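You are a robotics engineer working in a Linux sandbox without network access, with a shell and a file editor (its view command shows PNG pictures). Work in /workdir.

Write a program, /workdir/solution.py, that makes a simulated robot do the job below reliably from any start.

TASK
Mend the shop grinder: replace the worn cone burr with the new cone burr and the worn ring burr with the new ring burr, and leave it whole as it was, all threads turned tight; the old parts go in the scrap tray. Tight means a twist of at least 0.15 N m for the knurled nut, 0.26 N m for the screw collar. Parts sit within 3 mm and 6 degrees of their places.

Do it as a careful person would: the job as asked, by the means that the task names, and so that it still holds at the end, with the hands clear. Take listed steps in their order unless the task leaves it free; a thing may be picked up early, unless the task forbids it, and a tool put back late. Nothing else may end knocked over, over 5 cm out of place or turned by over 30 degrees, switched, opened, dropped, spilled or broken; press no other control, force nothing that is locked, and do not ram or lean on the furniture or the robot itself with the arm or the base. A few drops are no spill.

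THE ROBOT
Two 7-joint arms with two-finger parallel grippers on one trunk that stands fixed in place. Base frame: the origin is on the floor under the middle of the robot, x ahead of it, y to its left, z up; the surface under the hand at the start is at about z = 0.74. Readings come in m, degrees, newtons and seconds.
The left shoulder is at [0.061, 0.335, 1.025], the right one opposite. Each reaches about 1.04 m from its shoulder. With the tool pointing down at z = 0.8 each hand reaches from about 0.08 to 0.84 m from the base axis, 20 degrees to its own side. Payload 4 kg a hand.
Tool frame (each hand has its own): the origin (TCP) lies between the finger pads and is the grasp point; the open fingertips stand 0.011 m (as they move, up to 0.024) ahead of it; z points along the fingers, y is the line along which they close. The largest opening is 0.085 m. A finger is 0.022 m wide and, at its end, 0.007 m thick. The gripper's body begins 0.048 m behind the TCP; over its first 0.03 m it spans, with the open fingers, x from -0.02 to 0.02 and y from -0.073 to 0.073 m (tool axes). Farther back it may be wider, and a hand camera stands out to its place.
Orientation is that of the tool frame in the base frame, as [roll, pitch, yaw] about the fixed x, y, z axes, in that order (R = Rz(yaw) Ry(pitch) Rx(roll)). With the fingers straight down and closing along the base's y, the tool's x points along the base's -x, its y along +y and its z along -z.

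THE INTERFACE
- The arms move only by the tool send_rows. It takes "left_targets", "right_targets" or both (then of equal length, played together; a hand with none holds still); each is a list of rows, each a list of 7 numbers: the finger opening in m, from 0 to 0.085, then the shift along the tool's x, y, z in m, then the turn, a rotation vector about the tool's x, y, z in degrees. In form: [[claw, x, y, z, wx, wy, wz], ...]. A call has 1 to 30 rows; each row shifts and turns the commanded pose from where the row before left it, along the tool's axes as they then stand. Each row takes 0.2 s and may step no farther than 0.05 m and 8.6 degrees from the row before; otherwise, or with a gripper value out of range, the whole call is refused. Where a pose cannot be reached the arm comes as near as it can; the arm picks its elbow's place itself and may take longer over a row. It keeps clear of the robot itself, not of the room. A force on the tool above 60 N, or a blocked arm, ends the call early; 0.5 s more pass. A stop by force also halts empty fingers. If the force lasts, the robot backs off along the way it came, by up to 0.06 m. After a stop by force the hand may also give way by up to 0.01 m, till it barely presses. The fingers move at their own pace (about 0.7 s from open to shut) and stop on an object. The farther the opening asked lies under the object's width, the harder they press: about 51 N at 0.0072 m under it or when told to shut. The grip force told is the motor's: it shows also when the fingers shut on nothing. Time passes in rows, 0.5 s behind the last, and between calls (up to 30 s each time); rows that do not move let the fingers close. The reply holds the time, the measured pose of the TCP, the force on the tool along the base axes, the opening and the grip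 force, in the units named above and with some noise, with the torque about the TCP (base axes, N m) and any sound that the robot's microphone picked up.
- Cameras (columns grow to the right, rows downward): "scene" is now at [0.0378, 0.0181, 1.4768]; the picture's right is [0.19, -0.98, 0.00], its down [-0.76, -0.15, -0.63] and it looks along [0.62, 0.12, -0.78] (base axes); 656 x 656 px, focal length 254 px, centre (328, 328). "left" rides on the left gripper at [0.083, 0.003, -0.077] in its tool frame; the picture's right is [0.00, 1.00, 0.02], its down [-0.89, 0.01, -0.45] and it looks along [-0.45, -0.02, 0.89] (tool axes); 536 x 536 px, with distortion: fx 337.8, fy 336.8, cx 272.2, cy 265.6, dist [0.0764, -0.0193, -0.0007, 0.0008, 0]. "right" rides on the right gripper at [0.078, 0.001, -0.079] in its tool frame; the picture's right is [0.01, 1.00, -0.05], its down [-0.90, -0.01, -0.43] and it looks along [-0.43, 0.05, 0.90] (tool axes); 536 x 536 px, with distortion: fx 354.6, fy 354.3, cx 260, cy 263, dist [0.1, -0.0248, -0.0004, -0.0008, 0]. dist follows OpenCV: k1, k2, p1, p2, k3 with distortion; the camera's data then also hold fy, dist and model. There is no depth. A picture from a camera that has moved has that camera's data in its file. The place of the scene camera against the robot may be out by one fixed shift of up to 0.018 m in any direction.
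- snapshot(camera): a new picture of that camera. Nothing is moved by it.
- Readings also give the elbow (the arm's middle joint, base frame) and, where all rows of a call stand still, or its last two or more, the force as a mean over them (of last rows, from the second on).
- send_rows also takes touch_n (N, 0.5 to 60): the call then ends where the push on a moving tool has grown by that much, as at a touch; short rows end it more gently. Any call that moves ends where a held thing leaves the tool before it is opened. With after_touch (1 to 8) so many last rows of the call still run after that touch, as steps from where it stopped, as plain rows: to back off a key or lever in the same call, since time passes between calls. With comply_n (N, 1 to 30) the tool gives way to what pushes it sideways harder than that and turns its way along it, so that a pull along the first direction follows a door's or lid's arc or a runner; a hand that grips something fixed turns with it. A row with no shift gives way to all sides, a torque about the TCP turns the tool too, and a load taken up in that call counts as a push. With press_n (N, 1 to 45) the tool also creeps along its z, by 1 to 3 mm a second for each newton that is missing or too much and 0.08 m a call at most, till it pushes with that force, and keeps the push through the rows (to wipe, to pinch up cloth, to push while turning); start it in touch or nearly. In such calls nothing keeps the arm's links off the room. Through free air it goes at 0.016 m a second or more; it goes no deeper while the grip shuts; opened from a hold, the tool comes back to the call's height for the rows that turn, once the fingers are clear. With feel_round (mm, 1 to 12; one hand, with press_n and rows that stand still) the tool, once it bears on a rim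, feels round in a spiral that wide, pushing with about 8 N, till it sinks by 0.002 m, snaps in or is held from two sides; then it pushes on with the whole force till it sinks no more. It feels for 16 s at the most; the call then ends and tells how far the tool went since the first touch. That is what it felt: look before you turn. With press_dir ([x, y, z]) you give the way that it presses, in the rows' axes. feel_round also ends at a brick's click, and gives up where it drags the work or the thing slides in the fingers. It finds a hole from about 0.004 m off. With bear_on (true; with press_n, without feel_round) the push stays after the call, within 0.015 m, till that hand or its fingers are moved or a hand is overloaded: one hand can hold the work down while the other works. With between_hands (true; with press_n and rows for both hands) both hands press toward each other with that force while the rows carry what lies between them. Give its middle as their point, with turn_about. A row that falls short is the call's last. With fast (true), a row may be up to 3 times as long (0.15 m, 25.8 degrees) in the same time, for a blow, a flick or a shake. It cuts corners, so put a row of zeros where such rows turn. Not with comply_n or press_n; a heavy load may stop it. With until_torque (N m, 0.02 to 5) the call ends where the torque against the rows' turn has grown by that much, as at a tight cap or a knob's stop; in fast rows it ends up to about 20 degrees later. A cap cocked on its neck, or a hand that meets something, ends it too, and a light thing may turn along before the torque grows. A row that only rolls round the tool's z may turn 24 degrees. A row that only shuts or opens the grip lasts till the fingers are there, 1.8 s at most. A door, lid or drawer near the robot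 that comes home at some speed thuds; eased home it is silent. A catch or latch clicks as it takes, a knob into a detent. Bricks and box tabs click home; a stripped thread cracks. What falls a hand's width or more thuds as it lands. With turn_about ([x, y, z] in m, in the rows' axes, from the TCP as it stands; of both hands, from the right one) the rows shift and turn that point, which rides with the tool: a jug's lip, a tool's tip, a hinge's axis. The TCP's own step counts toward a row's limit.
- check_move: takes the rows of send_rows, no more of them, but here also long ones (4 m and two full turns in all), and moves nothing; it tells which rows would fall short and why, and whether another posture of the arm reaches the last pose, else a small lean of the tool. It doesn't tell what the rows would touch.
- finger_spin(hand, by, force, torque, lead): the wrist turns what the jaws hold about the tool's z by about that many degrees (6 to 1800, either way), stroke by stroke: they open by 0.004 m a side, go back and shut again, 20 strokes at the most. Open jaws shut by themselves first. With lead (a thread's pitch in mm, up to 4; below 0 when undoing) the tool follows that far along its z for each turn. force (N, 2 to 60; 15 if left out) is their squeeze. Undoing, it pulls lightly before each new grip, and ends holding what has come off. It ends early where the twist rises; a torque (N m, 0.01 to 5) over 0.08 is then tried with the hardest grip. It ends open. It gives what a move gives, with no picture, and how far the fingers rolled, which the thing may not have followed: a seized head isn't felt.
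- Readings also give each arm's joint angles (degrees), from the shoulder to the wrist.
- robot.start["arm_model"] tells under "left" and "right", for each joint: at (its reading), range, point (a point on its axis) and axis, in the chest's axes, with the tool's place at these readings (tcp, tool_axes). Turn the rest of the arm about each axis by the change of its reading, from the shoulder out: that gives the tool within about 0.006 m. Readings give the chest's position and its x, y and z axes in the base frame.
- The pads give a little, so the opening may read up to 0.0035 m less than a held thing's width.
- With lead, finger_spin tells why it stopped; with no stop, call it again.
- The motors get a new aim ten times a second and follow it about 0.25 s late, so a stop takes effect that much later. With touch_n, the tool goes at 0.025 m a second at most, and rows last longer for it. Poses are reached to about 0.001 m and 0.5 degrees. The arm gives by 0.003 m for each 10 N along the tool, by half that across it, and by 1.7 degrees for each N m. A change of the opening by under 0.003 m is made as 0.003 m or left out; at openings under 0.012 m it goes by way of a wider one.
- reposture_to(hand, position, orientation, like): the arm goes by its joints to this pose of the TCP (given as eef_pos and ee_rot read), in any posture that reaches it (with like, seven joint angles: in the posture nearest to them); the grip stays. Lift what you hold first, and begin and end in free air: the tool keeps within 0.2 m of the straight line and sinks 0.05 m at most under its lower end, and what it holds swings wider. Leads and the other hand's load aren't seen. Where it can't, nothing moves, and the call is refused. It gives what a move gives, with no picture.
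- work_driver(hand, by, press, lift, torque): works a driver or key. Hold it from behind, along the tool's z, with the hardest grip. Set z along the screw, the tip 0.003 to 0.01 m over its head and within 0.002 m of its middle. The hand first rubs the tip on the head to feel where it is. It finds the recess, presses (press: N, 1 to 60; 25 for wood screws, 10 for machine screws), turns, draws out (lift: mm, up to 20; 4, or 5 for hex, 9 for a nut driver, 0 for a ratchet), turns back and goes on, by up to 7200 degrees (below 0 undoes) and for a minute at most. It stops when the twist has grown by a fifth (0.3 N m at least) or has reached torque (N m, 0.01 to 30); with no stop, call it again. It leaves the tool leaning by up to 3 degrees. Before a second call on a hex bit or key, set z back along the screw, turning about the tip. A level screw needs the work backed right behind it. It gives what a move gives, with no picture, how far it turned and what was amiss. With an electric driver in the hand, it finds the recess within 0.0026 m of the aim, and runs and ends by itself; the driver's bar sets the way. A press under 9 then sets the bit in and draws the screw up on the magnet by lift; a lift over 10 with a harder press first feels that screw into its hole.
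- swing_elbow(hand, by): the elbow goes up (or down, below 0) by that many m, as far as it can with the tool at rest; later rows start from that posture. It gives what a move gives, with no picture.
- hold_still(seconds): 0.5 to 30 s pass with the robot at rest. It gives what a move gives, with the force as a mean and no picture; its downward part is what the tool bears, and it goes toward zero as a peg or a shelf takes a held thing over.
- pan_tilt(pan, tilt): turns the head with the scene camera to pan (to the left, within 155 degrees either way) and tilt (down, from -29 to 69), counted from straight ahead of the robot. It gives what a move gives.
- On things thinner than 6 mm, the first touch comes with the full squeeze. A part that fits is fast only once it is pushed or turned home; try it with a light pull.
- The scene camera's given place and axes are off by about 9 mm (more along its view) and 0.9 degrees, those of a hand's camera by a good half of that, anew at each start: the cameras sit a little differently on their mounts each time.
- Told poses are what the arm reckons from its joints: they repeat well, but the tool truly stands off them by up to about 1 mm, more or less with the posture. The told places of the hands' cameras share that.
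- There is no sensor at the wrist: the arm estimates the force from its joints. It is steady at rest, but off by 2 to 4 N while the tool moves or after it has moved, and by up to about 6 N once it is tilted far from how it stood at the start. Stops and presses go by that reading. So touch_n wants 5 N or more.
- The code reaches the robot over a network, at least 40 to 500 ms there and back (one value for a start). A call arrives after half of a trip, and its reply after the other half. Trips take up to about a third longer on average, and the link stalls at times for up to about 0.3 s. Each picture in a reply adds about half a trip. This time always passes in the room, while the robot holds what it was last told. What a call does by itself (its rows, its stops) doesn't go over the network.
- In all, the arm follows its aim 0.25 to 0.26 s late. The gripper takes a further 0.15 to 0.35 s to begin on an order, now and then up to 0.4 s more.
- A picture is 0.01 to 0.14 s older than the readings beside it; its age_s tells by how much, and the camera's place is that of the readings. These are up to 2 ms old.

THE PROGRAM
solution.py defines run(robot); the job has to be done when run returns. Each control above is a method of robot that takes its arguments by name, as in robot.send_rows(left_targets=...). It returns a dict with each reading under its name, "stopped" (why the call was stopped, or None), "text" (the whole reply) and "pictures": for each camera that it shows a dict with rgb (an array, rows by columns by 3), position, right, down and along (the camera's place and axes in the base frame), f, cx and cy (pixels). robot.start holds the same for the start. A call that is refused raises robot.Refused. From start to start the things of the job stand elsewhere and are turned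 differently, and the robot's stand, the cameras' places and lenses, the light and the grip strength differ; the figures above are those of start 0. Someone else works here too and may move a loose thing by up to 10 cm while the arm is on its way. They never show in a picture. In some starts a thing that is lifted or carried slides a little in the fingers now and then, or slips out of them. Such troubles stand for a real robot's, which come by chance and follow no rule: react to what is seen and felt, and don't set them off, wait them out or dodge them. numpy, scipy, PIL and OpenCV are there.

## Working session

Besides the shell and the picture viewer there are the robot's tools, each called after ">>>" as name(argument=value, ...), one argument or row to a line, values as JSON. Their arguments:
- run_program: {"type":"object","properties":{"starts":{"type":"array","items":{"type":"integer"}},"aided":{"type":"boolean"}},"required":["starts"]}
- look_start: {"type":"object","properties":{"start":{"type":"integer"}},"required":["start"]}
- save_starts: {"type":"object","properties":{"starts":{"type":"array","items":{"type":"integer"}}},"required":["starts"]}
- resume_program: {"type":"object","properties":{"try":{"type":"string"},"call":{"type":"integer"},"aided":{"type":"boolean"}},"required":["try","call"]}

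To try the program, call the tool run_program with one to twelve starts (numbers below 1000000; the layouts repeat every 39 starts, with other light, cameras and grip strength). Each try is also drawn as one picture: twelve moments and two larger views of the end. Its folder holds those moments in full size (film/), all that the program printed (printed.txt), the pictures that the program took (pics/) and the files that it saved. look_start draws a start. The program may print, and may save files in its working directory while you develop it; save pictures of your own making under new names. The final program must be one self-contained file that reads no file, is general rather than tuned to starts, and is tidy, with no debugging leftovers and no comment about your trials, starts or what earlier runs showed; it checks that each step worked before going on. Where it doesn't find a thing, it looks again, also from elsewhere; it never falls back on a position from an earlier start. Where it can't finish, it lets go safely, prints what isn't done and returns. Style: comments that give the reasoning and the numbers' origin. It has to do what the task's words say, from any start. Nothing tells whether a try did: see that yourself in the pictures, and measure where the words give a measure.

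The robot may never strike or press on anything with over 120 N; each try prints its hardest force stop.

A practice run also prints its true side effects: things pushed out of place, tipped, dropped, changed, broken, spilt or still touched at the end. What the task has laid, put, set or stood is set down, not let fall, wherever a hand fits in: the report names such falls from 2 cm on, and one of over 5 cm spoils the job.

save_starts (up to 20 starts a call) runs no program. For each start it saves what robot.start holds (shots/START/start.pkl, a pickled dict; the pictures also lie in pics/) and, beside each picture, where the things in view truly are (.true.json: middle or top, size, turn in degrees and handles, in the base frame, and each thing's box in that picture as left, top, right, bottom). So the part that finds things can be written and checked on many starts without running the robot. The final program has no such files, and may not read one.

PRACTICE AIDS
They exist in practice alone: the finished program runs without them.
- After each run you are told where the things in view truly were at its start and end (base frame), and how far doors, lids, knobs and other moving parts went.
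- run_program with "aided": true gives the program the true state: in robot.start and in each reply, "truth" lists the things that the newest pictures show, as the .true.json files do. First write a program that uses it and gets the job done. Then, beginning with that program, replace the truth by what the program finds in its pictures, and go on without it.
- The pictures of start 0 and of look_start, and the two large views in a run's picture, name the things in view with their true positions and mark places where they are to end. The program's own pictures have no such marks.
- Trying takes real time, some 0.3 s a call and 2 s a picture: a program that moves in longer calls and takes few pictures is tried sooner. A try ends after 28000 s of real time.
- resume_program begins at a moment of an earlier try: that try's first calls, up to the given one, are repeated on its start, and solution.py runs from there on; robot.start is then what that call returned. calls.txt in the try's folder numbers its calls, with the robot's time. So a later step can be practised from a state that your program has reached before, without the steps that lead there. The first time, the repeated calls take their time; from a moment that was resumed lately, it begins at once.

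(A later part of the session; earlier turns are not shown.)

```bash
cd /workdir && ls -la . dev dev/src && cat dev/src/10_view.py
```

```text
.:
total 44
drwxr-xr-x  7 agent agent  4096 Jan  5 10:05 .
drwxr-xr-x 22 root  root   4096 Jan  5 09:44 ..
drwxr-xr-x  3 agent agent  4096 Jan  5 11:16 dev
drwxr-xr-x  2 agent agent  4096 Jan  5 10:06 pics
drwxr-xr-x 34 agent agent  4096 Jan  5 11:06 runs
drwxr-xr-x 49 agent agent  4096 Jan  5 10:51 shots
-rw-r--r--  1 agent agent 15089 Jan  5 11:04 solution.py
drwxr-xr-x  3 agent agent  4096 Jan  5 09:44 start0

dev:
total 112
drwxr-xr-x 3 agent agent 4096 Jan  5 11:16 .
drwxr-xr-x 7 agent agent 4096 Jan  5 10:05 ..
-rw-r--r-- 1 agent agent 1271 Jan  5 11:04 c1.py
-rw-r--r-- 1 agent agent  899 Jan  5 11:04 data.py
-rw-r--r-- 1 agent agent  768 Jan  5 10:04 lay.py
-rw-r--r-- 1 agent agent 5781 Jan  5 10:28 lib0.py
-rw-r--r-- 1 agent agent  751 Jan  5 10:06 mont.py
-rw-r--r-- 1 agent agent  944 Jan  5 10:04 p1.py
-rw-r--r-- 1 agent agent 1820 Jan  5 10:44 p10.py
-rw-r--r-- 1 agent agent  913 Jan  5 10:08 p2.py
-rw-r--r-- 1 agent agent  960 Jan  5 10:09 p3.py
-rw-r--r-- 1 agent agent  610 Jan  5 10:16 p4.py
-rw-r--r-- 1 agent agent  853 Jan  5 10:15 p5.py
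-rw-r--r-- 1 agent agent 1287 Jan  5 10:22 p6.py
-rw-r--r-- 1 agent agent 1359 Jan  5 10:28 p7.py
-rw-r--r-- 1 agent agent 1035 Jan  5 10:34 p8.py
-rw-r--r-- 1 agent agent  980 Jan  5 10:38 p9.py
drwxr-xr-x 2 agent agent 4096 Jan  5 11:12 src
-rw-r--r-- 1 agent agent 1981 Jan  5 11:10 t_cal.py
-rw-r--r-- 1 agent agent 1247 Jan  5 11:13 t_cal2.py
-rw-r--r-- 1 agent agent 1420 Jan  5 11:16 t_find.py
-rw-r--r-- 1 agent agent  836 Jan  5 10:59 t_lid.py
-rw-r--r-- 1 agent agent  511 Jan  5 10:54 t_lid2.py
-rw-r--r-- 1 agent agent 1181 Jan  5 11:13 t_map.py
-rw-r--r-- 1 agent agent  669 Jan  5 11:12 t_mask.py
-rw-r--r-- 1 agent agent 2164 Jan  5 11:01 wrap.py

dev/src:
total 40
drwxr-xr-x 2 agent agent 4096 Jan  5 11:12 .
drwxr-xr-x 3 agent agent 4096 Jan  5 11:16 ..
-rw-r--r-- 1 agent agent 5782 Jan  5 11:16 10_view.py
-rw-r--r-- 1 agent agent 3225 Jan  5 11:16 20_find.py
-rw-r--r-- 1 agent agent 5656 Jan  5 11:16 25_round.py
-rw-r--r-- 1 agent agent 2982 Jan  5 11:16 30_bench.py
-rw-r--r-- 1 agent agent 5797 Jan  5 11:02 40_arm.py
import cv2
import numpy as np
from scipy import ndimage
from scipy.optimize import least_squares
from scipy.spatial.transform import Rotation

MM = 0.001
UP = np.array([0.0, 0.0, 1.0])


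def at(xy, z):
    return np.array([xy[0], xy[1], z], float)


def bearing(degrees):
    """Level unit vector that points this many degrees left of the base's x."""
    return np.array([np.cos(np.radians(degrees)), np.sin(np.radians(degrees)), 0.0])


def wrap(degrees, period=360.0):
    return (degrees + period / 2) % period - period / 2


def turn(vector):
    """Rotation matrix of a rotation vector in degrees."""
    return Rotation.from_rotvec(vector, degrees=True).as_matrix()


def rim(centre, radius, angles):
    """Points of a level circle."""
    return centre + np.multiply.outer(radius, np.stack([np.cos(angles), np.sin(angles), 0 * angles], -1))


class Grid:
    """Square cells on a level plane; the first index runs along x, the second along y."""

    def __init__(self, centre, half, cell):
        self.centre, self.cell = centre, cell
        n = np.round(np.broadcast_to(half, 2) / cell).astype(int)
        self.corner = np.asarray(centre[:2]) - n * cell
        self.shape = tuple(2 * n + 1)
        self.xy = self.corner + cell * np.stack(np.indices(self.shape), -1)

    def widened(self, cells):
        return Grid(self.centre, (np.array(self.shape) // 2 + cells) * self.cell, self.cell)

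    def points(self, z):
        return np.dstack([self.xy, np.full(self.shape, z)])

    def index(self, points):
        ij = np.round((np.asarray(points)[..., :2] - self.corner) / self.cell).astype(int)
        ij = np.clip(ij, 0, np.array(self.shape) - 1)
        return ij[..., 0], ij[..., 1]

    def best(self, score):
        ij = np.unravel_index(np.argmax(score), self.shape)
        return self.xy[ij], score[ij]


class View:
    """A picture with its camera.

    `mount` is how far the camera truly sits from its told place: a shift (m) and a turn (degrees)
    in its own axes. All views of one camera share the array, so a calibration corrects them all.
    """

    def __init__(self, picture, mount=np.zeros(6)):
        self.told_place = np.asarray(picture["position"], float)
        self.told_axes = np.array([picture["right"], picture["down"], picture["along"]], float).T
        self.focal = np.array([picture["f"], picture.get("fy", picture["f"])], float)
        self.middle = np.array([picture["cx"], picture["cy"]], float)
        self.dist = np.asarray(picture.get("dist", np.zeros(5)), float)
        self.mount = mount
        self.smooth = cv2.GaussianBlur(np.asarray(picture["rgb"], np.float32), (0, 0), 0.7)
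        # Differences of the colours' logarithm do not depend on exposure or colour cast.
        self.tone = np.log(self.smooth + 12)

    @property
    def place(self):
        return self.told_place + self.told_axes @ self.mount[:3]

    @property
    def axes(self):
        return self.told_axes @ turn(self.mount[3:])

    def project(self, points):
        """Pixels of points; those behind the camera or far outside its lens land off the picture."""
        q = (np.asarray(points) - self.place) @ self.axes
        depth = np.maximum(q[..., 2], 1e-3)
        x, y = q[..., 0] / depth, q[..., 1] / depth
        r2 = x * x + y * y
        k1, k2, p1, p2, k3 = self.dist
        gain = 1 + r2 * (k1 + r2 * (k2 + r2 * k3))
        u = x * gain + 2 * p1 * x * y + p2 * (r2 + 2 * x * x)
        v = y * gain + 2 * p2 * x * y + p1 * (r2 + 2 * y * y)
        pixels = np.stack([u, v], -1) * self.focal + self.middle
        return np.where((r2 < 3)[..., None], pixels, -99.0)

    def rays(self, pixels):
        """Directions of pixels in the camera's own axes."""
        lens = np.array([[self.focal[0], 0, self.middle[0]], [0, self.focal[1], self.middle[1]], [0, 0, 1]])
        flat = cv2.undistortPoints(np.asarray(pixels, float).reshape(-1, 1, 2), lens, self.dist)[:, 0]
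        return np.column_stack([flat, np.ones(len(flat))])

    def hit(self, rays, z):
        """Where rays meet the level plane at height z."""
        place, rays = self.place, rays @ self.axes.T
        return place + rays * ((z - place[2]) / rays[:, 2:])

    def grain(self, point):
        """Size of a pixel at a point."""
        return np.linalg.norm(point - self.place) / self.focal[0]

    def sample(self, image, points):
        """Values of an image of this view at a 2-d array of points, and which of them it shows."""
        pixels = self.project(points).astype(np.float32)
        shown = np.all((pixels > 1) & (pixels < np.array(image.shape[1::-1]) - 2), -1)
        return cv2.remap(image, pixels, None, cv2.INTER_LINEAR, borderMode=cv2.BORDER_REPLICATE), shown

    def edges(self, grid, z):
        """Edges on a level plane, as complex numbers of length up to 1 with twice the edge's angle.

        Doubling the angle makes light-to-dark and dark-to-light alike. Each edge counts against the
        strongest one beside it; steps of under 3 % a pixel are grain and soft shadow.
        """
        pixel = self.grain(at(grid.centre, z)) / grid.cell
        tone, shown = self.sample(self.tone, grid.points(z))
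        dx, dy = np.gradient(tone, axis=(0, 1))
        power = ndimage.maximum_filter((dx ** 2 + dy ** 2).mean(-1), 2 * int(pixel + 1) + 1)
        doubled = ((dx + 1j * dy) ** 2).mean(-1)
        return shown * doubled / np.sqrt((power + (0.03 / max(pixel, 1)) ** 2) * (np.abs(doubled) + 1e-9))

    def shade(self, points):
        """Median lightness and warmth (red over blue) at some points."""
        tone, shown = self.sample(self.tone, points.reshape(1, -1, 3))
        red, green, blue = np.median(tone[shown] if shown.any() else tone[0], 0)
        return np.array([(red + green + blue) / 3, red - blue])
```

```bash
cd /workdir && cat dev/src/20_find.py dev/src/25_round.py
```

```text
TRAY_HEIGHT = 30 * MM


def find_grinder(view, table, centre, half):
    """Where the grinder's colours stack up: a tan knob amid a dark disc, high over a green body."""
    grid = Grid(centre, half, 3 * MM)

    def layer(height, blur):
        tone, shown = view.sample(view.tone, grid.points(table + height))
        return *cv2.split(cv2.GaussianBlur(tone, (0, 0), blur)), shown

    def around(values):
        """Sorted values 38 mm out: clear of the knob and inside the lid's rim."""
        steps = np.round(rim(0, 38 * MM / grid.cell, np.arange(12) * np.pi / 6)[:, :2]).astype(int)
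        return np.sort([np.roll(values, step, (0, 1)) for step in steps], 0)

    red, green, blue, shown = layer(270 * MM, 1.2)
    lid_red, lid_green, lid_blue, _ = layer(256 * MM, 1.2)
    body_red, body_green, _, _ = layer(90 * MM, 2)
    score = np.minimum.reduce([2 * ndimage.maximum_filter(body_green - body_red, 21) - 2 * around(lid_green - lid_red)[6],
                               red - around(lid_red)[-3],
                               red - blue - around(lid_red - lid_blue)[-3],
                               2 * (green - blue - around(lid_green - lid_blue)[-3]),
                               3 * (red - green - around(lid_red - lid_green)[-3])])
    return grid.best(np.where(shown, score, -1))


def find_box(views, centre, nearest, farthest):
    """A level rectangle around a point: the bearings of its four sides and how far off they lie."""
    grid = Grid(centre, 1.5 * farthest, farthest / 80)
    edges = sum(view.edges(grid, centre[2]) for view in views)
    bearings = np.arange(0, 360, 0.5)
    offsets = np.arange(nearest, farthest, grid.cell)
    along = np.linspace(-nearest, nearest, 31)[:, None]
    lines = np.array([(edges[grid.index(centre + offsets[:, None, None] * bearing(side) + along * bearing(side + 90))]
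                       * np.exp(-2j * np.radians(side))).real.mean(1) for side in bearings])
    fit = ndimage.gaussian_filter1d(lines.max(1).reshape(4, -1).sum(0), 4, mode="wrap")
    sides = np.argmax(fit) + len(fit) * np.arange(4)
    return bearings[sides], offsets[lines[sides].argmax(1)]


def find_tray(view, centre):
    """Middle and lengthwise direction of the red tray if the view shows all of it, else None."""
    grid = Grid(centre, 0.3, 2 * MM)
    tone, shown = view.sample(view.tone, grid.points(centre[2] + TRAY_HEIGHT))
    redness = cv2.GaussianBlur(tone[..., 0] - tone[..., 1], (0, 0), 1)
    red = shown & (redness > 0.45 + np.median(view.tone[..., 0] - view.tone[..., 1]))
    inside = ndimage.binary_erosion(shown, iterations=2)
    red = ndimage.binary_opening(ndimage.binary_fill_holes(red), iterations=3)
    for contour in cv2.findContours(np.uint8(red), cv2.RETR_EXTERNAL, cv2.CHAIN_APPROX_NONE)[0]:
        cells = contour[:, 0, ::-1]
        middle, size, angle = cv2.minAreaRect(np.float32(cells))
        short, long = np.sort(size) * grid.cell
        filled = cv2.contourArea(contour) > 0.88 * size[0] * size[1]
        if filled and inside[tuple(cells.T)].all() and 0.09 < short < 0.135 and 0.125 < long < 0.18:
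            return at(grid.corner + grid.cell * np.array(middle), centre[2]), bearing(angle + 90 * np.argmax(size))
    return None


class Round:
    """An upright round part, known by its level rims.

    `rims` are (radius, height over the foot) in mm at scale 1; `bore` is the radius of a hole in
    the top. Of the rims only the stretches that bound the part in a picture are used.
    """

    def __init__(self, rims, bore=None, foot=None, scale=1.0):
        self.rims, self.bore = np.array(rims) * MM, bore and bore * MM
        self.foot, self.scale = foot, scale
        self.traces = []

    @property
    def top(self):
        return self.foot + UP * self.scale * self.rims[:, 1].max()

    def outline(self, view):
        """Radius, height and angles of each stretch of rim that should show as an edge."""
        angles = np.arange(72) * np.pi / 36
        eye = (view.place - self.foot) / self.scale
        stretches = [(self.bore, self.rims[:, 1].max(), angles[::2])] if self.bore else []
        for radius, height in self.rims:
            points = rim(UP * height, radius, angles)
            clear = np.ones(len(angles), bool)
            for other, level in self.rims[self.rims[:, 1] != height]:
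                crossing = points + (eye - points) * (level - height) / (eye[2] - height)
                clear &= np.hypot(crossing[:, 0], crossing[:, 1]) > other
            if clear.any():
                stretches.append((radius, height, angles[clear]))
        return stretches

    def match(self, view, grid):
        """For each cell, the share of the outline that has an edge along it if the part stands there."""
        total, count = np.zeros(grid.shape), 0
        for radius, height, angles in self.outline(view):
            reach = int(radius * self.scale / grid.cell) + 1
            doubled = view.edges(grid.widened(reach), self.foot[2] + height * self.scale)
            cells = np.round(rim(0, radius * self.scale / grid.cell, angles)[:, :2]).astype(int) + reach
            for (i, j), angle in zip(cells, angles):
                total += (doubled[i:i + grid.shape[0], j:j + grid.shape[1]] * complex(np.exp(-2j * angle))).real
            count += len(angles)
        return total / count

    def snap(self, views, half, cell=MM):
        """Shift sideways to where the views match best; returns how well they do."""
        grid = Grid(self.foot, half, cell)
        xy, score = grid.best(np.mean([self.match(view, grid) for view in views], 0))
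        self.foot = at(xy, self.foot[2])
        return score

    def trace(self, views, band):
        """Collect the strongest edge within `band` of each point of the outline."""
        self.traces = []
        for view in views:
            radii, heights, angles = np.concatenate(
                [np.broadcast_arrays(*stretch) for stretch in self.outline(view)], axis=1)
            grain = view.grain(self.top)
            offsets = np.arange(-1, 1.001, 0.02) * max(band, 2 * grain)
            outward = rim(0, 1, angles)[:, None]
            points = self.foot + self.scale * (outward * radii[:, None, None] + UP * heights[:, None, None])
            points = points + outward * offsets[:, None]
            inner, shown = view.sample(view.smooth, points - outward * grain * 0.7)
            outer, _ = view.sample(view.smooth, points + outward * grain * 0.7)
            step = ndimage.gaussian_filter1d(np.linalg.norm(outer - inner, axis=-1), 0.4 * grain / np.diff(offsets)[0])
            peak = step.argmax(1)
            good = shown.all(1) & (peak > 3) & (peak < len(offsets) - 4) & (step.max(1) > 6)
            if good.any():
                rays = view.rays(view.project(points[good, peak[good]]))
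                self.traces.append((view, rays, radii[good], heights[good], len(good)))

    def misfits(self):
        """How far the traced points lie off the outline, in pixels, view by view."""
        out = []
        for view, rays, radii, heights, _ in self.traces:
            off = view.hit(rays, self.foot[2] + self.scale * heights[:, None]) - self.foot
            out.append((np.hypot(off[:, 0], off[:, 1]) - self.scale * radii) / view.grain(self.top))
        return out

    def support(self):
        """Share of the outline that was found in its place, view by view."""
        return [np.sum(np.abs(misfit) < 0.8) / trace[-1] for misfit, trace in zip(self.misfits(), self.traces)]


def adjust(parts, views, bands, height_doubt, scale_doubt, mount=None):
    """Fit the parts' places and sizes to their edges in the views, and with them the camera's mount."""
    begin = np.concatenate([[*part.foot, part.scale] for part in parts])
    doubt = np.tile([0.02, 0.02, height_doubt, scale_doubt], len(parts))
    steps = np.zeros(len(begin))
    if mount is not None:
        # The task puts the hand cameras about 5 mm (more along the view) and half a degree off.
        begin, doubt = np.append(begin, np.zeros(6)), np.append(doubt, [4 * MM, 4 * MM, 10 * MM, 0.5, 0.5, 0.5])
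        steps = np.append(steps, mount / doubt[-6:])

    def misfits(steps):
        values = begin + steps * doubt
        for index, part in enumerate(parts):
            part.foot, part.scale = values[4 * index:4 * index + 3], values[4 * index + 3]
        if mount is not None:
            mount[:] = values[-6:]
        off = np.concatenate([[0.0]] + [misfit for part in parts for misfit in part.misfits()])
        # Stray edges are let go of smoothly; neighbouring points err alike, so they count for less.
        return np.append(off / np.sqrt(1 + (off / 0.7) ** 2), steps)

    for band in bands:
        for part in parts if band else []:
            part.trace(views, band)
        steps = least_squares(misfits, steps, diff_step=None, max_nfev=25).x
        misfits(steps)
```

```bash
cd /workdir && cat dev/src/30_bench.py dev/src/40_arm.py; cat dev/src/0*.py 2>/dev/null
```

```text
TALLEST = 0.3   # over the table: the grinder, the leaflets and bottles all end below this


def disc(size):
    return cv2.getStructuringElement(cv2.MORPH_ELLIPSE, (size, size))


def bare_ground(view, axis):
    """Masks of the pixels that show the bare table, and the table or its mat; `axis` is the grinder's foot."""
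    light = view.tone.mean(-1)
    tint = cv2.GaussianBlur(view.tone - light[..., None], (0, 0), 1.8)
    slope = cv2.GaussianBlur(np.hypot(*np.gradient(cv2.GaussianBlur(light, (0, 0), 0.8))), (0, 0), 1.0)
    rays = view.rays(np.dstack(np.indices(light.shape)[::-1]))

    def from_axis(height):
        return np.linalg.norm((view.hit(rays, axis[2] + height) - axis)[:, :2], axis=1).reshape(light.shape)

    # The lid is as grey and even as the table. The table is what is so all around the grinder,
    # and lighter than the fingers.
    slope[from_axis(0.255) < 0.065] = 1
    near = (from_axis(0) < 0.26) & (slope < 0.02) & (np.linalg.norm(tint, axis=-1) < 0.3)
    if near.sum() < 3000:
        return np.zeros((2, *light.shape), bool)
    near &= light > np.percentile(light[near], 80) - 0.4
    tint, light = tint - np.median(tint[near], 0), light - np.median(light[near])
    even = (slope < np.clip(3.2 * np.median(slope[near]), 0.011, 0.022)) & (light < 0.3)
    grey = even & (light > -0.5) & (np.linalg.norm(tint, axis=-1) < 0.09)
    green = even & (light > -0.95) & (np.linalg.norm(tint - [-0.05, 0.065, -0.015], axis=-1) < 0.06)

    # Of a glass little shows but the thin dark line of its rim, so all below such a line is left out.
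    lines = (cv2.morphologyEx(light, cv2.MORPH_BLACKHAT, disc(7)) > 0.25) & (cv2.dilate(np.uint8(grey), disc(13)) > 0)
    lines = rays[wide_patches(lines, 60).ravel()]
    glass = np.zeros(light.shape, np.uint8)
    for top in view.hit(lines, axis[2] + 0.1):
        ends = view.project([top, at(top, axis[2])]).astype(int)
        cv2.line(glass, ends[0].tolist(), ends[1].tolist(), 1)

    table, mat = (cv2.morphologyEx(np.uint8(mask > glass), cv2.MORPH_OPEN, disc(11)) for mask in (grey, green))
    table = ndimage.binary_propagation(near & wide_patches(table, 9000), mask=table)
    return table, table | wide_patches(mat, 2500)


def wide_patches(mask, area):
    labels, _ = ndimage.label(mask, np.ones((3, 3)))
    return (labels > 0) & (np.bincount(labels.ravel()) > area)[labels]


def carve(views, grid, axis):
    """Greatest height that things can have over each cell: wherever a view sees the ground, its ray is free."""
    heights = np.full(grid.shape, TALLEST)
    on_table = np.zeros(grid.shape, bool)
    for view in views:
        table, ground = np.uint8(bare_ground(view, axis))
        on_table |= np.logical_and(*view.sample(table, grid.points(axis[2])))
        for level in np.arange(0, TALLEST, 0.01):
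            free = np.logical_and(*view.sample(ground, grid.points(axis[2] + level)))
            heights[free] = np.minimum(heights[free], level)
    return heights, on_table


# From the arm model: the wrist's middle lies 0.31 m behind the TCP and gets 0.735 m from the shoulder.
SHOULDER = np.array([0.061, 0.335, 1.025])
WRIST, REACH = 0.31, 0.72
OPEN = 85 * MM
# The last joint is at its stop when the hand camera points at the shoulder. `swing` is the hand's
# heading counted from there, to the left; it is kept this far inside one turn.
SWING_MIN, SWING_MAX = 30.0, 330.0
# Rows that turn faster than this make the arm throw its elbow out sideways.
TURN_STEP = 8.4


class Arm:
    """One arm. Its rows count from the commanded pose, so that is kept beside the measured one."""

    def __init__(self, robot, side):
        self.robot, self.side = robot, side
        self.mirror = 1 if side == "left" else -1
        self.shoulder = SHOULDER * [1, self.mirror, 1]
        self.mount = np.zeros(6)
        self.claw = OPEN
        self.read(robot.start)
        self.adopt()
        camera = View(robot.start["pictures"][side])
        self.eye = (camera.place - self.place) @ self.axes
        self.gaze = camera.axes[:, 2] @ self.axes

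    def read(self, reply):
        self.place = np.array(reply[self.side + "_eef_pos"], float)
        self.axes = Rotation.from_euler("xyz", reply[self.side + "_ee_rot"], degrees=True).as_matrix()
        self.width = reply[self.side + "_gripper_width"]
        self.force = np.array(reply[self.side + "_contact_force"], float)
        self.torque = np.array(reply[self.side + "_wrist_torque"], float)
        self.rough_swing = 180 - self.mirror * reply[self.side + "_joint angles"][6]
        return reply.get("stopped")

    def adopt(self):
        self.aim, self.aim_axes = self.place, self.axes

    def azimuth(self, place):
        return np.degrees(np.arctan2(place[1] - self.shoulder[1], place[0] - self.shoulder[0]))

    def least_lean(self, place):
        """How far the fingers must point outward for the wrist to stay within reach."""
        out = place - self.shoulder
        far = np.linalg.norm(out)
        sine = np.clip((far ** 2 + WRIST ** 2 - REACH ** 2) / (2 * WRIST * far), -1, 1)
        return max(0.0, np.degrees(np.arcsin(out[2] / far) + np.arcsin(sine)))

    def posture(self, place, swing, lean=0.0):
        lean = max(lean, self.least_lean(place))
        return turn(UP * self.azimuth(place)) @ turn([0, -lean, 0]) @ turn(UP * swing) @ np.diag([-1.0, 1, -1])

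    def attitude(self):
        """Swing and lean of the commanded pose."""
        own = turn(-UP * self.azimuth(self.aim)) @ self.aim_axes @ np.diag([-1.0, 1, -1])
        swing, _, lean = Rotation.from_matrix(own).as_euler("zxy", degrees=True)
        return self.rough_swing + wrap(swing - self.rough_swing), -lean

    def send(self, poses, **options):
        """Go through poses; returns why the robot stopped early, or None."""
        for first in range(0, len(poses), 30):
            begin, rows = self.aim, []
            for place, axes in poses[first:first + 30]:
                # The robot rounds each row; rounding here too keeps the error from adding up.
                shift = np.round((place - self.aim) @ self.aim_axes, 4)
                spin = np.round(Rotation.from_matrix(self.aim_axes.T @ axes).as_rotvec(degrees=True), 2)
                self.aim, self.aim_axes = self.aim + self.aim_axes @ shift, self.aim_axes @ turn(spin)
                rows.append([float(value) for value in (self.claw, *shift, *spin)])
            reply = self.robot.send_rows(**{self.side + "_targets": rows}, **options)
            stopped = self.read(reply)
            if stopped and "row's line" in stopped:
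                line = (self.aim - begin) / np.linalg.norm(self.aim - begin)
                self.aim = begin + line * (line @ (self.place - begin))
            elif stopped or "out of reach" in reply["text"]:
                self.adopt()
            if stopped:
                return stopped
        return None

    def path(self, place, swing=None, lean=0.0, step=40 * MM):
        """Poses on the straight way to a place; swing and lean change evenly along it."""
        swing_now, lean_now = self.attitude()
        swing = swing_now if swing is None else swing
        turned = abs(swing - swing_now + self.azimuth(place) - self.azimuth(self.aim))
        turned += abs(max(lean, self.least_lean(place)) - lean_now)
        count = int(max(np.linalg.norm(place - self.aim) / step, turned / TURN_STEP))
        while True:
            count += 1
            marks = np.linspace([*self.aim, swing_now, lean_now], [*place, swing, lean], count + 1)
            axes = Rotation.from_matrix([self.posture(m[:3], *m[3:]) for m in marks])
            # Whatever the pose now is off this family of postures fades out on the way.
            rest = (Rotation.from_matrix(self.aim_axes) * axes[0].inv()).as_rotvec()
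            axes = Rotation.from_rotvec(np.linspace(rest, 0 * rest, count + 1)) * axes
            if np.degrees((axes[1:] * axes[:-1].inv()).magnitude().max()) <= TURN_STEP:
                return list(zip(marks[1:, :3], axes[1:].as_matrix()))

    def move(self, place, swing=None, lean=0.0, step=40 * MM, **options):
        return self.send(self.path(place, swing, lean, step), **options)

    def jaws(self, opening):
        self.claw = float(np.clip(opening, 0, OPEN))
        self.send([(self.aim, self.aim_axes)])

    def viewpoint(self, target, distance, swing, lean=0.0):
        """Place of the TCP from which the camera looks straight at a target."""
        place = target + UP * distance
        for _ in range(6):
            place = (place + target - self.posture(place, swing, lean) @ (self.eye + distance * self.gaze)) / 2
        return place

    def look(self):
        reply = self.robot.snapshot(camera=self.side)
        return View(reply["pictures"][self.side], self.mount)
```

```bash
cd /workdir && cat dev/wrap.py dev/c1.py dev/data.py dev/t_cal2.py dev/t_find.py dev/t_map.py
```

```text
# ---- development wrapper ----
import pickle as _pickle, builtins as _b, traceback as _tb, time as _time
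_log = open('log.txt', 'w')
def dev(*a): _b.print(*a, file=_log, flush=True)
def print(*a): dev('PRINT', *a); _b.print(*a)
class _Proxy:
    def __init__(s, r):
        s.r = r; s.start = r.start; s.Refused = r.Refused; s.n = 0; s.last = {}; s.truth = {}
        s.f = open('replies.pkl', 'wb'); s.keep('start', {}, r.start)
    def keep(s, name, kw, d):
        e = dict(d); e['pictures'] = {c: {k: v for k, v in p.items() if k != 'rgb'} for c, p in (d.get('pictures') or {}).items()}
        _pickle.dump((name, kw, e), s.f); s.f.flush()
        o = {k: v for k, v in kw.items() if 'targets' not in k}
        rows = kw.get('left_targets')
        if 'left_eef_pos' in d and name != 'snapshot':
            extra = [l for l in d['text'].split('\n') if l and not l.startswith(('left_', 'right_', 'chest', 'head', 'clock', 'left joints allow', 'right joints allow', 'stops so far')) and l != d.get('stopped')]
            dev(f"  {s.n} {name[:4]} n={len(rows) if rows else ''} c={round(rows[0][0]*1000,1) if rows else ''} {o or ''} t={d['clock']} p={d['left_eef_pos']} r={d['left_ee_rot']} w={d['left_gripper_width']} g={d['left_grip_force']} F={d['left_contact_force']} T={d['left_wrist_torque']} q3={d['left_joint angles'][2]} {(d.get('stopped') or '')[:70]} {extra or ''}".replace(', ', ' '))
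        else: dev(f"  {s.n} {name} {o}")
        for t in d.get('truth') or []:
            s.truth[t['name']] = t
            line = f"{t['name']} {t.get('centre', t.get('top'))} yaw {t['yaw']} tilt {t.get('tilt')} {t.get('foot_top_z')}"
            if s.last.get(t['name']) != line: dev('        =', line)
            s.last[t['name']] = line
    def __getattr__(s, name):
        def call(**kw):
            d = getattr(s.r, name)(**kw); s.n += 1; s.keep(name, kw, d); return d
        return call
_run = run
def run(robot):
    t = _time.time()
    try: _run(_Proxy(robot))
    except Exception: dev(_tb.format_exc()); raise
    finally: dev('real', _time.strftime('%H:%M:%S', _time.gmtime(t)), round(_time.time() - t), 'cpu', round(_time.process_time()))


def run(robot):
    right, arm = Arm(robot, "right"), Arm(robot, "left")
    right.move(np.array([0.35, -0.42, 1.18]), 320)
    v = View(robot.snapshot(camera="scene")["pictures"]["scene"])
    xy, sc = find_grinder(v, 0.74, 0.65 * bearing(robot.start["head pan, tilt"][0]), 0.3)
    dev('coarse', xy, sc)
    G = at(xy, 0.74); az = arm.azimuth(G); fw = bearing((az + 12) * 0.9); lf = np.cross(UP, fw)
    p = G - 0.15 * fw - 0.1 * lf + UP * 0.42
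    arm.move(p, np.clip(arm.attitude()[0], 40, 320))
    arm.move(p, 180)
    d = robot.reposture_to(hand='left', position=arm.aim.tolist(), orientation=Rotation.from_matrix(arm.aim_axes).as_euler('xyz', degrees=True).tolist(), like=[12 - arm.azimuth(p), 20, 15, 70, 0, 90, 0])
    arm.read(d); arm.adopt(); dev(d['left_joint angles'], d['left_elbow'])
    for u, w, lean in [(-0.15, -0.2, 20), (0.0, -0.33, 15), (0.1, -0.13, 20), (0.1, 0.13, 20), (-0.15, 0.15, 20)]:
        arm.move(G + u * fw + w * lf + UP * 0.38, 180, lean); arm.look()
    G = at(robot.truth['hopper lid']['centre'], 0.997)
    for swing, lean, dist in [(45, 0, 0.19), (135, 0, 0.19), (225, 0, 0.19), (315, 0, 0.19), (270, 25, 0.22)]:
        arm.move(arm.viewpoint(G, dist, swing, lean), swing, lean); arm.look()
    robot.pan_tilt(pan=150, tilt=0)
import pickle, glob, json, numpy as np
from PIL import Image
def load(run):
    """calls of a run: (name, kw, reply) with pictures filled in"""
    out=[]; f=open(f'runs/{run}/replies.pkl','rb')
    while True:
        try: out.append(pickle.load(f))
        except EOFError: break
    files={c:sorted(glob.glob(f'runs/{run}/pics/*_{c}.png'),key=lambda p:int(p.split('/')[-1].split('_')[0])) for c in ('left','right','scene')}
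    for name,kw,d in out:
        for c,p in d['pictures'].items():
            while files[c]:
                fn=files[c].pop(0); j=json.load(open(fn[:-4]+'.json'))
                if np.allclose(j['position'],p['position'],atol=2e-4): p['file']=fn; p['rgb']=np.array(Image.open(fn).convert('RGB')); break
    return out
def truths(calls):
    T={}
    for _,_,d in calls:
        for t in d.get('truth') or []:
            if 'centre' in t: T[t['name']]=t
    return T
# truth-assisted calibration of the old survey data, for tuning the map only
import sys,time; sys.path.insert(0,'dev')
from data import *
for f in sorted(glob.glob('dev/src/[12]*.py')): exec(open(f).read())
np.set_printoptions(precision=2,suppress=True,linewidth=200)
import copy
for run in sorted(p[5:] for p in glob.glob('runs/01[78]_*')):
    C=load(run); T=truths(C); mount=np.zeros(6); t0=time.time()
    V=[View(d['pictures']['left'],mount) for n,_,d in C if n=='snapshot' and 'left' in d['pictures']]
    g=np.array(T['hopper lid']['centre']); tz=T['new cone burr']['foot_top_z'][0]; ts=(T['hopper lid']['foot_top_z'][1]-tz)/0.267
    lid=Round([(51.4,6.5),(51.4,9.7)],foot=at(g,T['hopper lid']['foot_top_z'][0]),scale=ts)
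    for v in V[5:9]:
        P=[Round(lid.rims/MM,None,lid.foot,s) for s in np.arange(0.9,1.25,0.02)]; p=max(P,key=lambda p:p.snap([v],0.02)); p.trace([v],2*MM); lid.traces+=p.traces
    adjust([lid],V[5:9],[0,2*MM],0.0005,0.002,mount)
    adjust([lid],V,[4*MM,2*MM,1.5*MM],0.0005,0.1,mount)
    print(run,'lid',(lid.foot-at(g,T['hopper lid']['foot_top_z'][0]))*1000,f'{lid.scale/ts:.3f}',mount*[1e3,1e3,1e3,1,1,1],np.array(lid.support()))
    pickle.dump((mount,lid.foot,lid.scale),open(f'runs/{run}/cal.pkl','wb'))
import sys,time; sys.path.insert(0,'dev')
from data import *
for f in sorted(glob.glob('dev/src/[123]*.py')): exec(open(f).read())
np.set_printoptions(precision=2,suppress=True,linewidth=200)
for run in sorted(p[5:] for p in glob.glob('runs/01[78]_*')):
    C=load(run); mount,foot,scale=pickle.load(open(f'runs/{run}/cal.pkl','rb')); T=truths(C); t0=time.time()
    V=[View(d['pictures']['left'],mount) for n,_,d in C if n=='snapshot' and 'left' in d['pictures']][:9]
    axis=foot-UP*0.236*scale
    b,o=find_box(V,axis+UP*0.008,0.05,0.115); yaw=T['bean hopper']['yaw']+90
    k=np.argmin(np.abs(wrap(b-yaw)))
    tr=[find_tray(v,axis+0.1*bearing(yaw)+0.15*bearing(yaw+90)) for v in V]
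    out=f"{run[9:]} plate {wrap(b[k]-yaw):.1f} {np.round(np.roll(o,-k)/scale*1000)} tray {[(i,round(1000*np.linalg.norm((t[0]-T['scrap tray']['centre'])[:2]))) for i,t in enumerate(tr) if t]}"
    grid=Grid(axis+[0,-0.1,0],[0.3,0.42],1.5*MM)
    for n,p in (('new ring burr',Round([(22.8,22)],18.6,axis,scale)),('new cone burr',Round([(11.2,23.5)],None,axis,scale))):
        S=np.sort([ndimage.maximum_filter(p.match(v,grid),3) for v in V],0)[-3:].mean(0)
        d=np.linalg.norm(grid.xy-T[n]['centre'][:2],axis=-1); xy,f=grid.best(np.where(d>0.015,S,0))
        nm=min(T,key=lambda k:np.linalg.norm(xy-T[k]['centre'][:2]))
        out+=f" {n[4:8]} {S[d<0.004].max():.2f}/{f:.2f} {nm[:7]}"
    print(out,f'{time.time()-t0:.0f}s')
import sys,time; sys.path.insert(0,'dev')
from data import *
for f in sorted(glob.glob('dev/src/[123]*.py')): exec(open(f).read())
ims=[]
for run in sorted(p[5:] for p in glob.glob('runs/01[78]_*')):
    C=load(run); mount,foot,scale=pickle.load(open(f'runs/{run}/cal.pkl','rb')); T=truths(C)
    V=[View(d['pictures']['left'],mount) for n,_,d in C if n=='snapshot' and 'left' in d['pictures']]
    axis=foot-UP*0.236*scale; g=Grid(axis+[0.02,-0.05,0],[0.36,0.47],0.004)
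    H,tab=carve(V[:9],g,axis)
    im=cv2.applyColorMap(np.uint8(H/0.3*255),cv2.COLORMAP_TURBO)[...,::-1].copy(); im[tab]=0
    im=cv2.resize(im[::-1,::-1],None,fx=2,fy=2,interpolation=cv2.INTER_NEAREST)
    for n,t in T.items():
        if n in('leaflet','washing-up liquid','thick bleach bottle','chaff brush','tumbler') or 'jug' in n:
            i,j=g.index(t['centre']); p=(int(2*(g.shape[1]-j)),int(2*(g.shape[0]-i))); cv2.circle(im,p,3,(255,255,255),-1); cv2.putText(im,f"{n[:4]}{t['size'][2]*100:.0f}",(p[0]+15,p[1]-15),0,0.45,(255,255,255))
    cv2.putText(im,run,(5,15),0,0.5,(255,255,255)); ims.append(im)
Image.fromarray(np.vstack([np.hstack(ims[i:i+4]) for i in range(0,16,4)])).save('pics/a.png')
```

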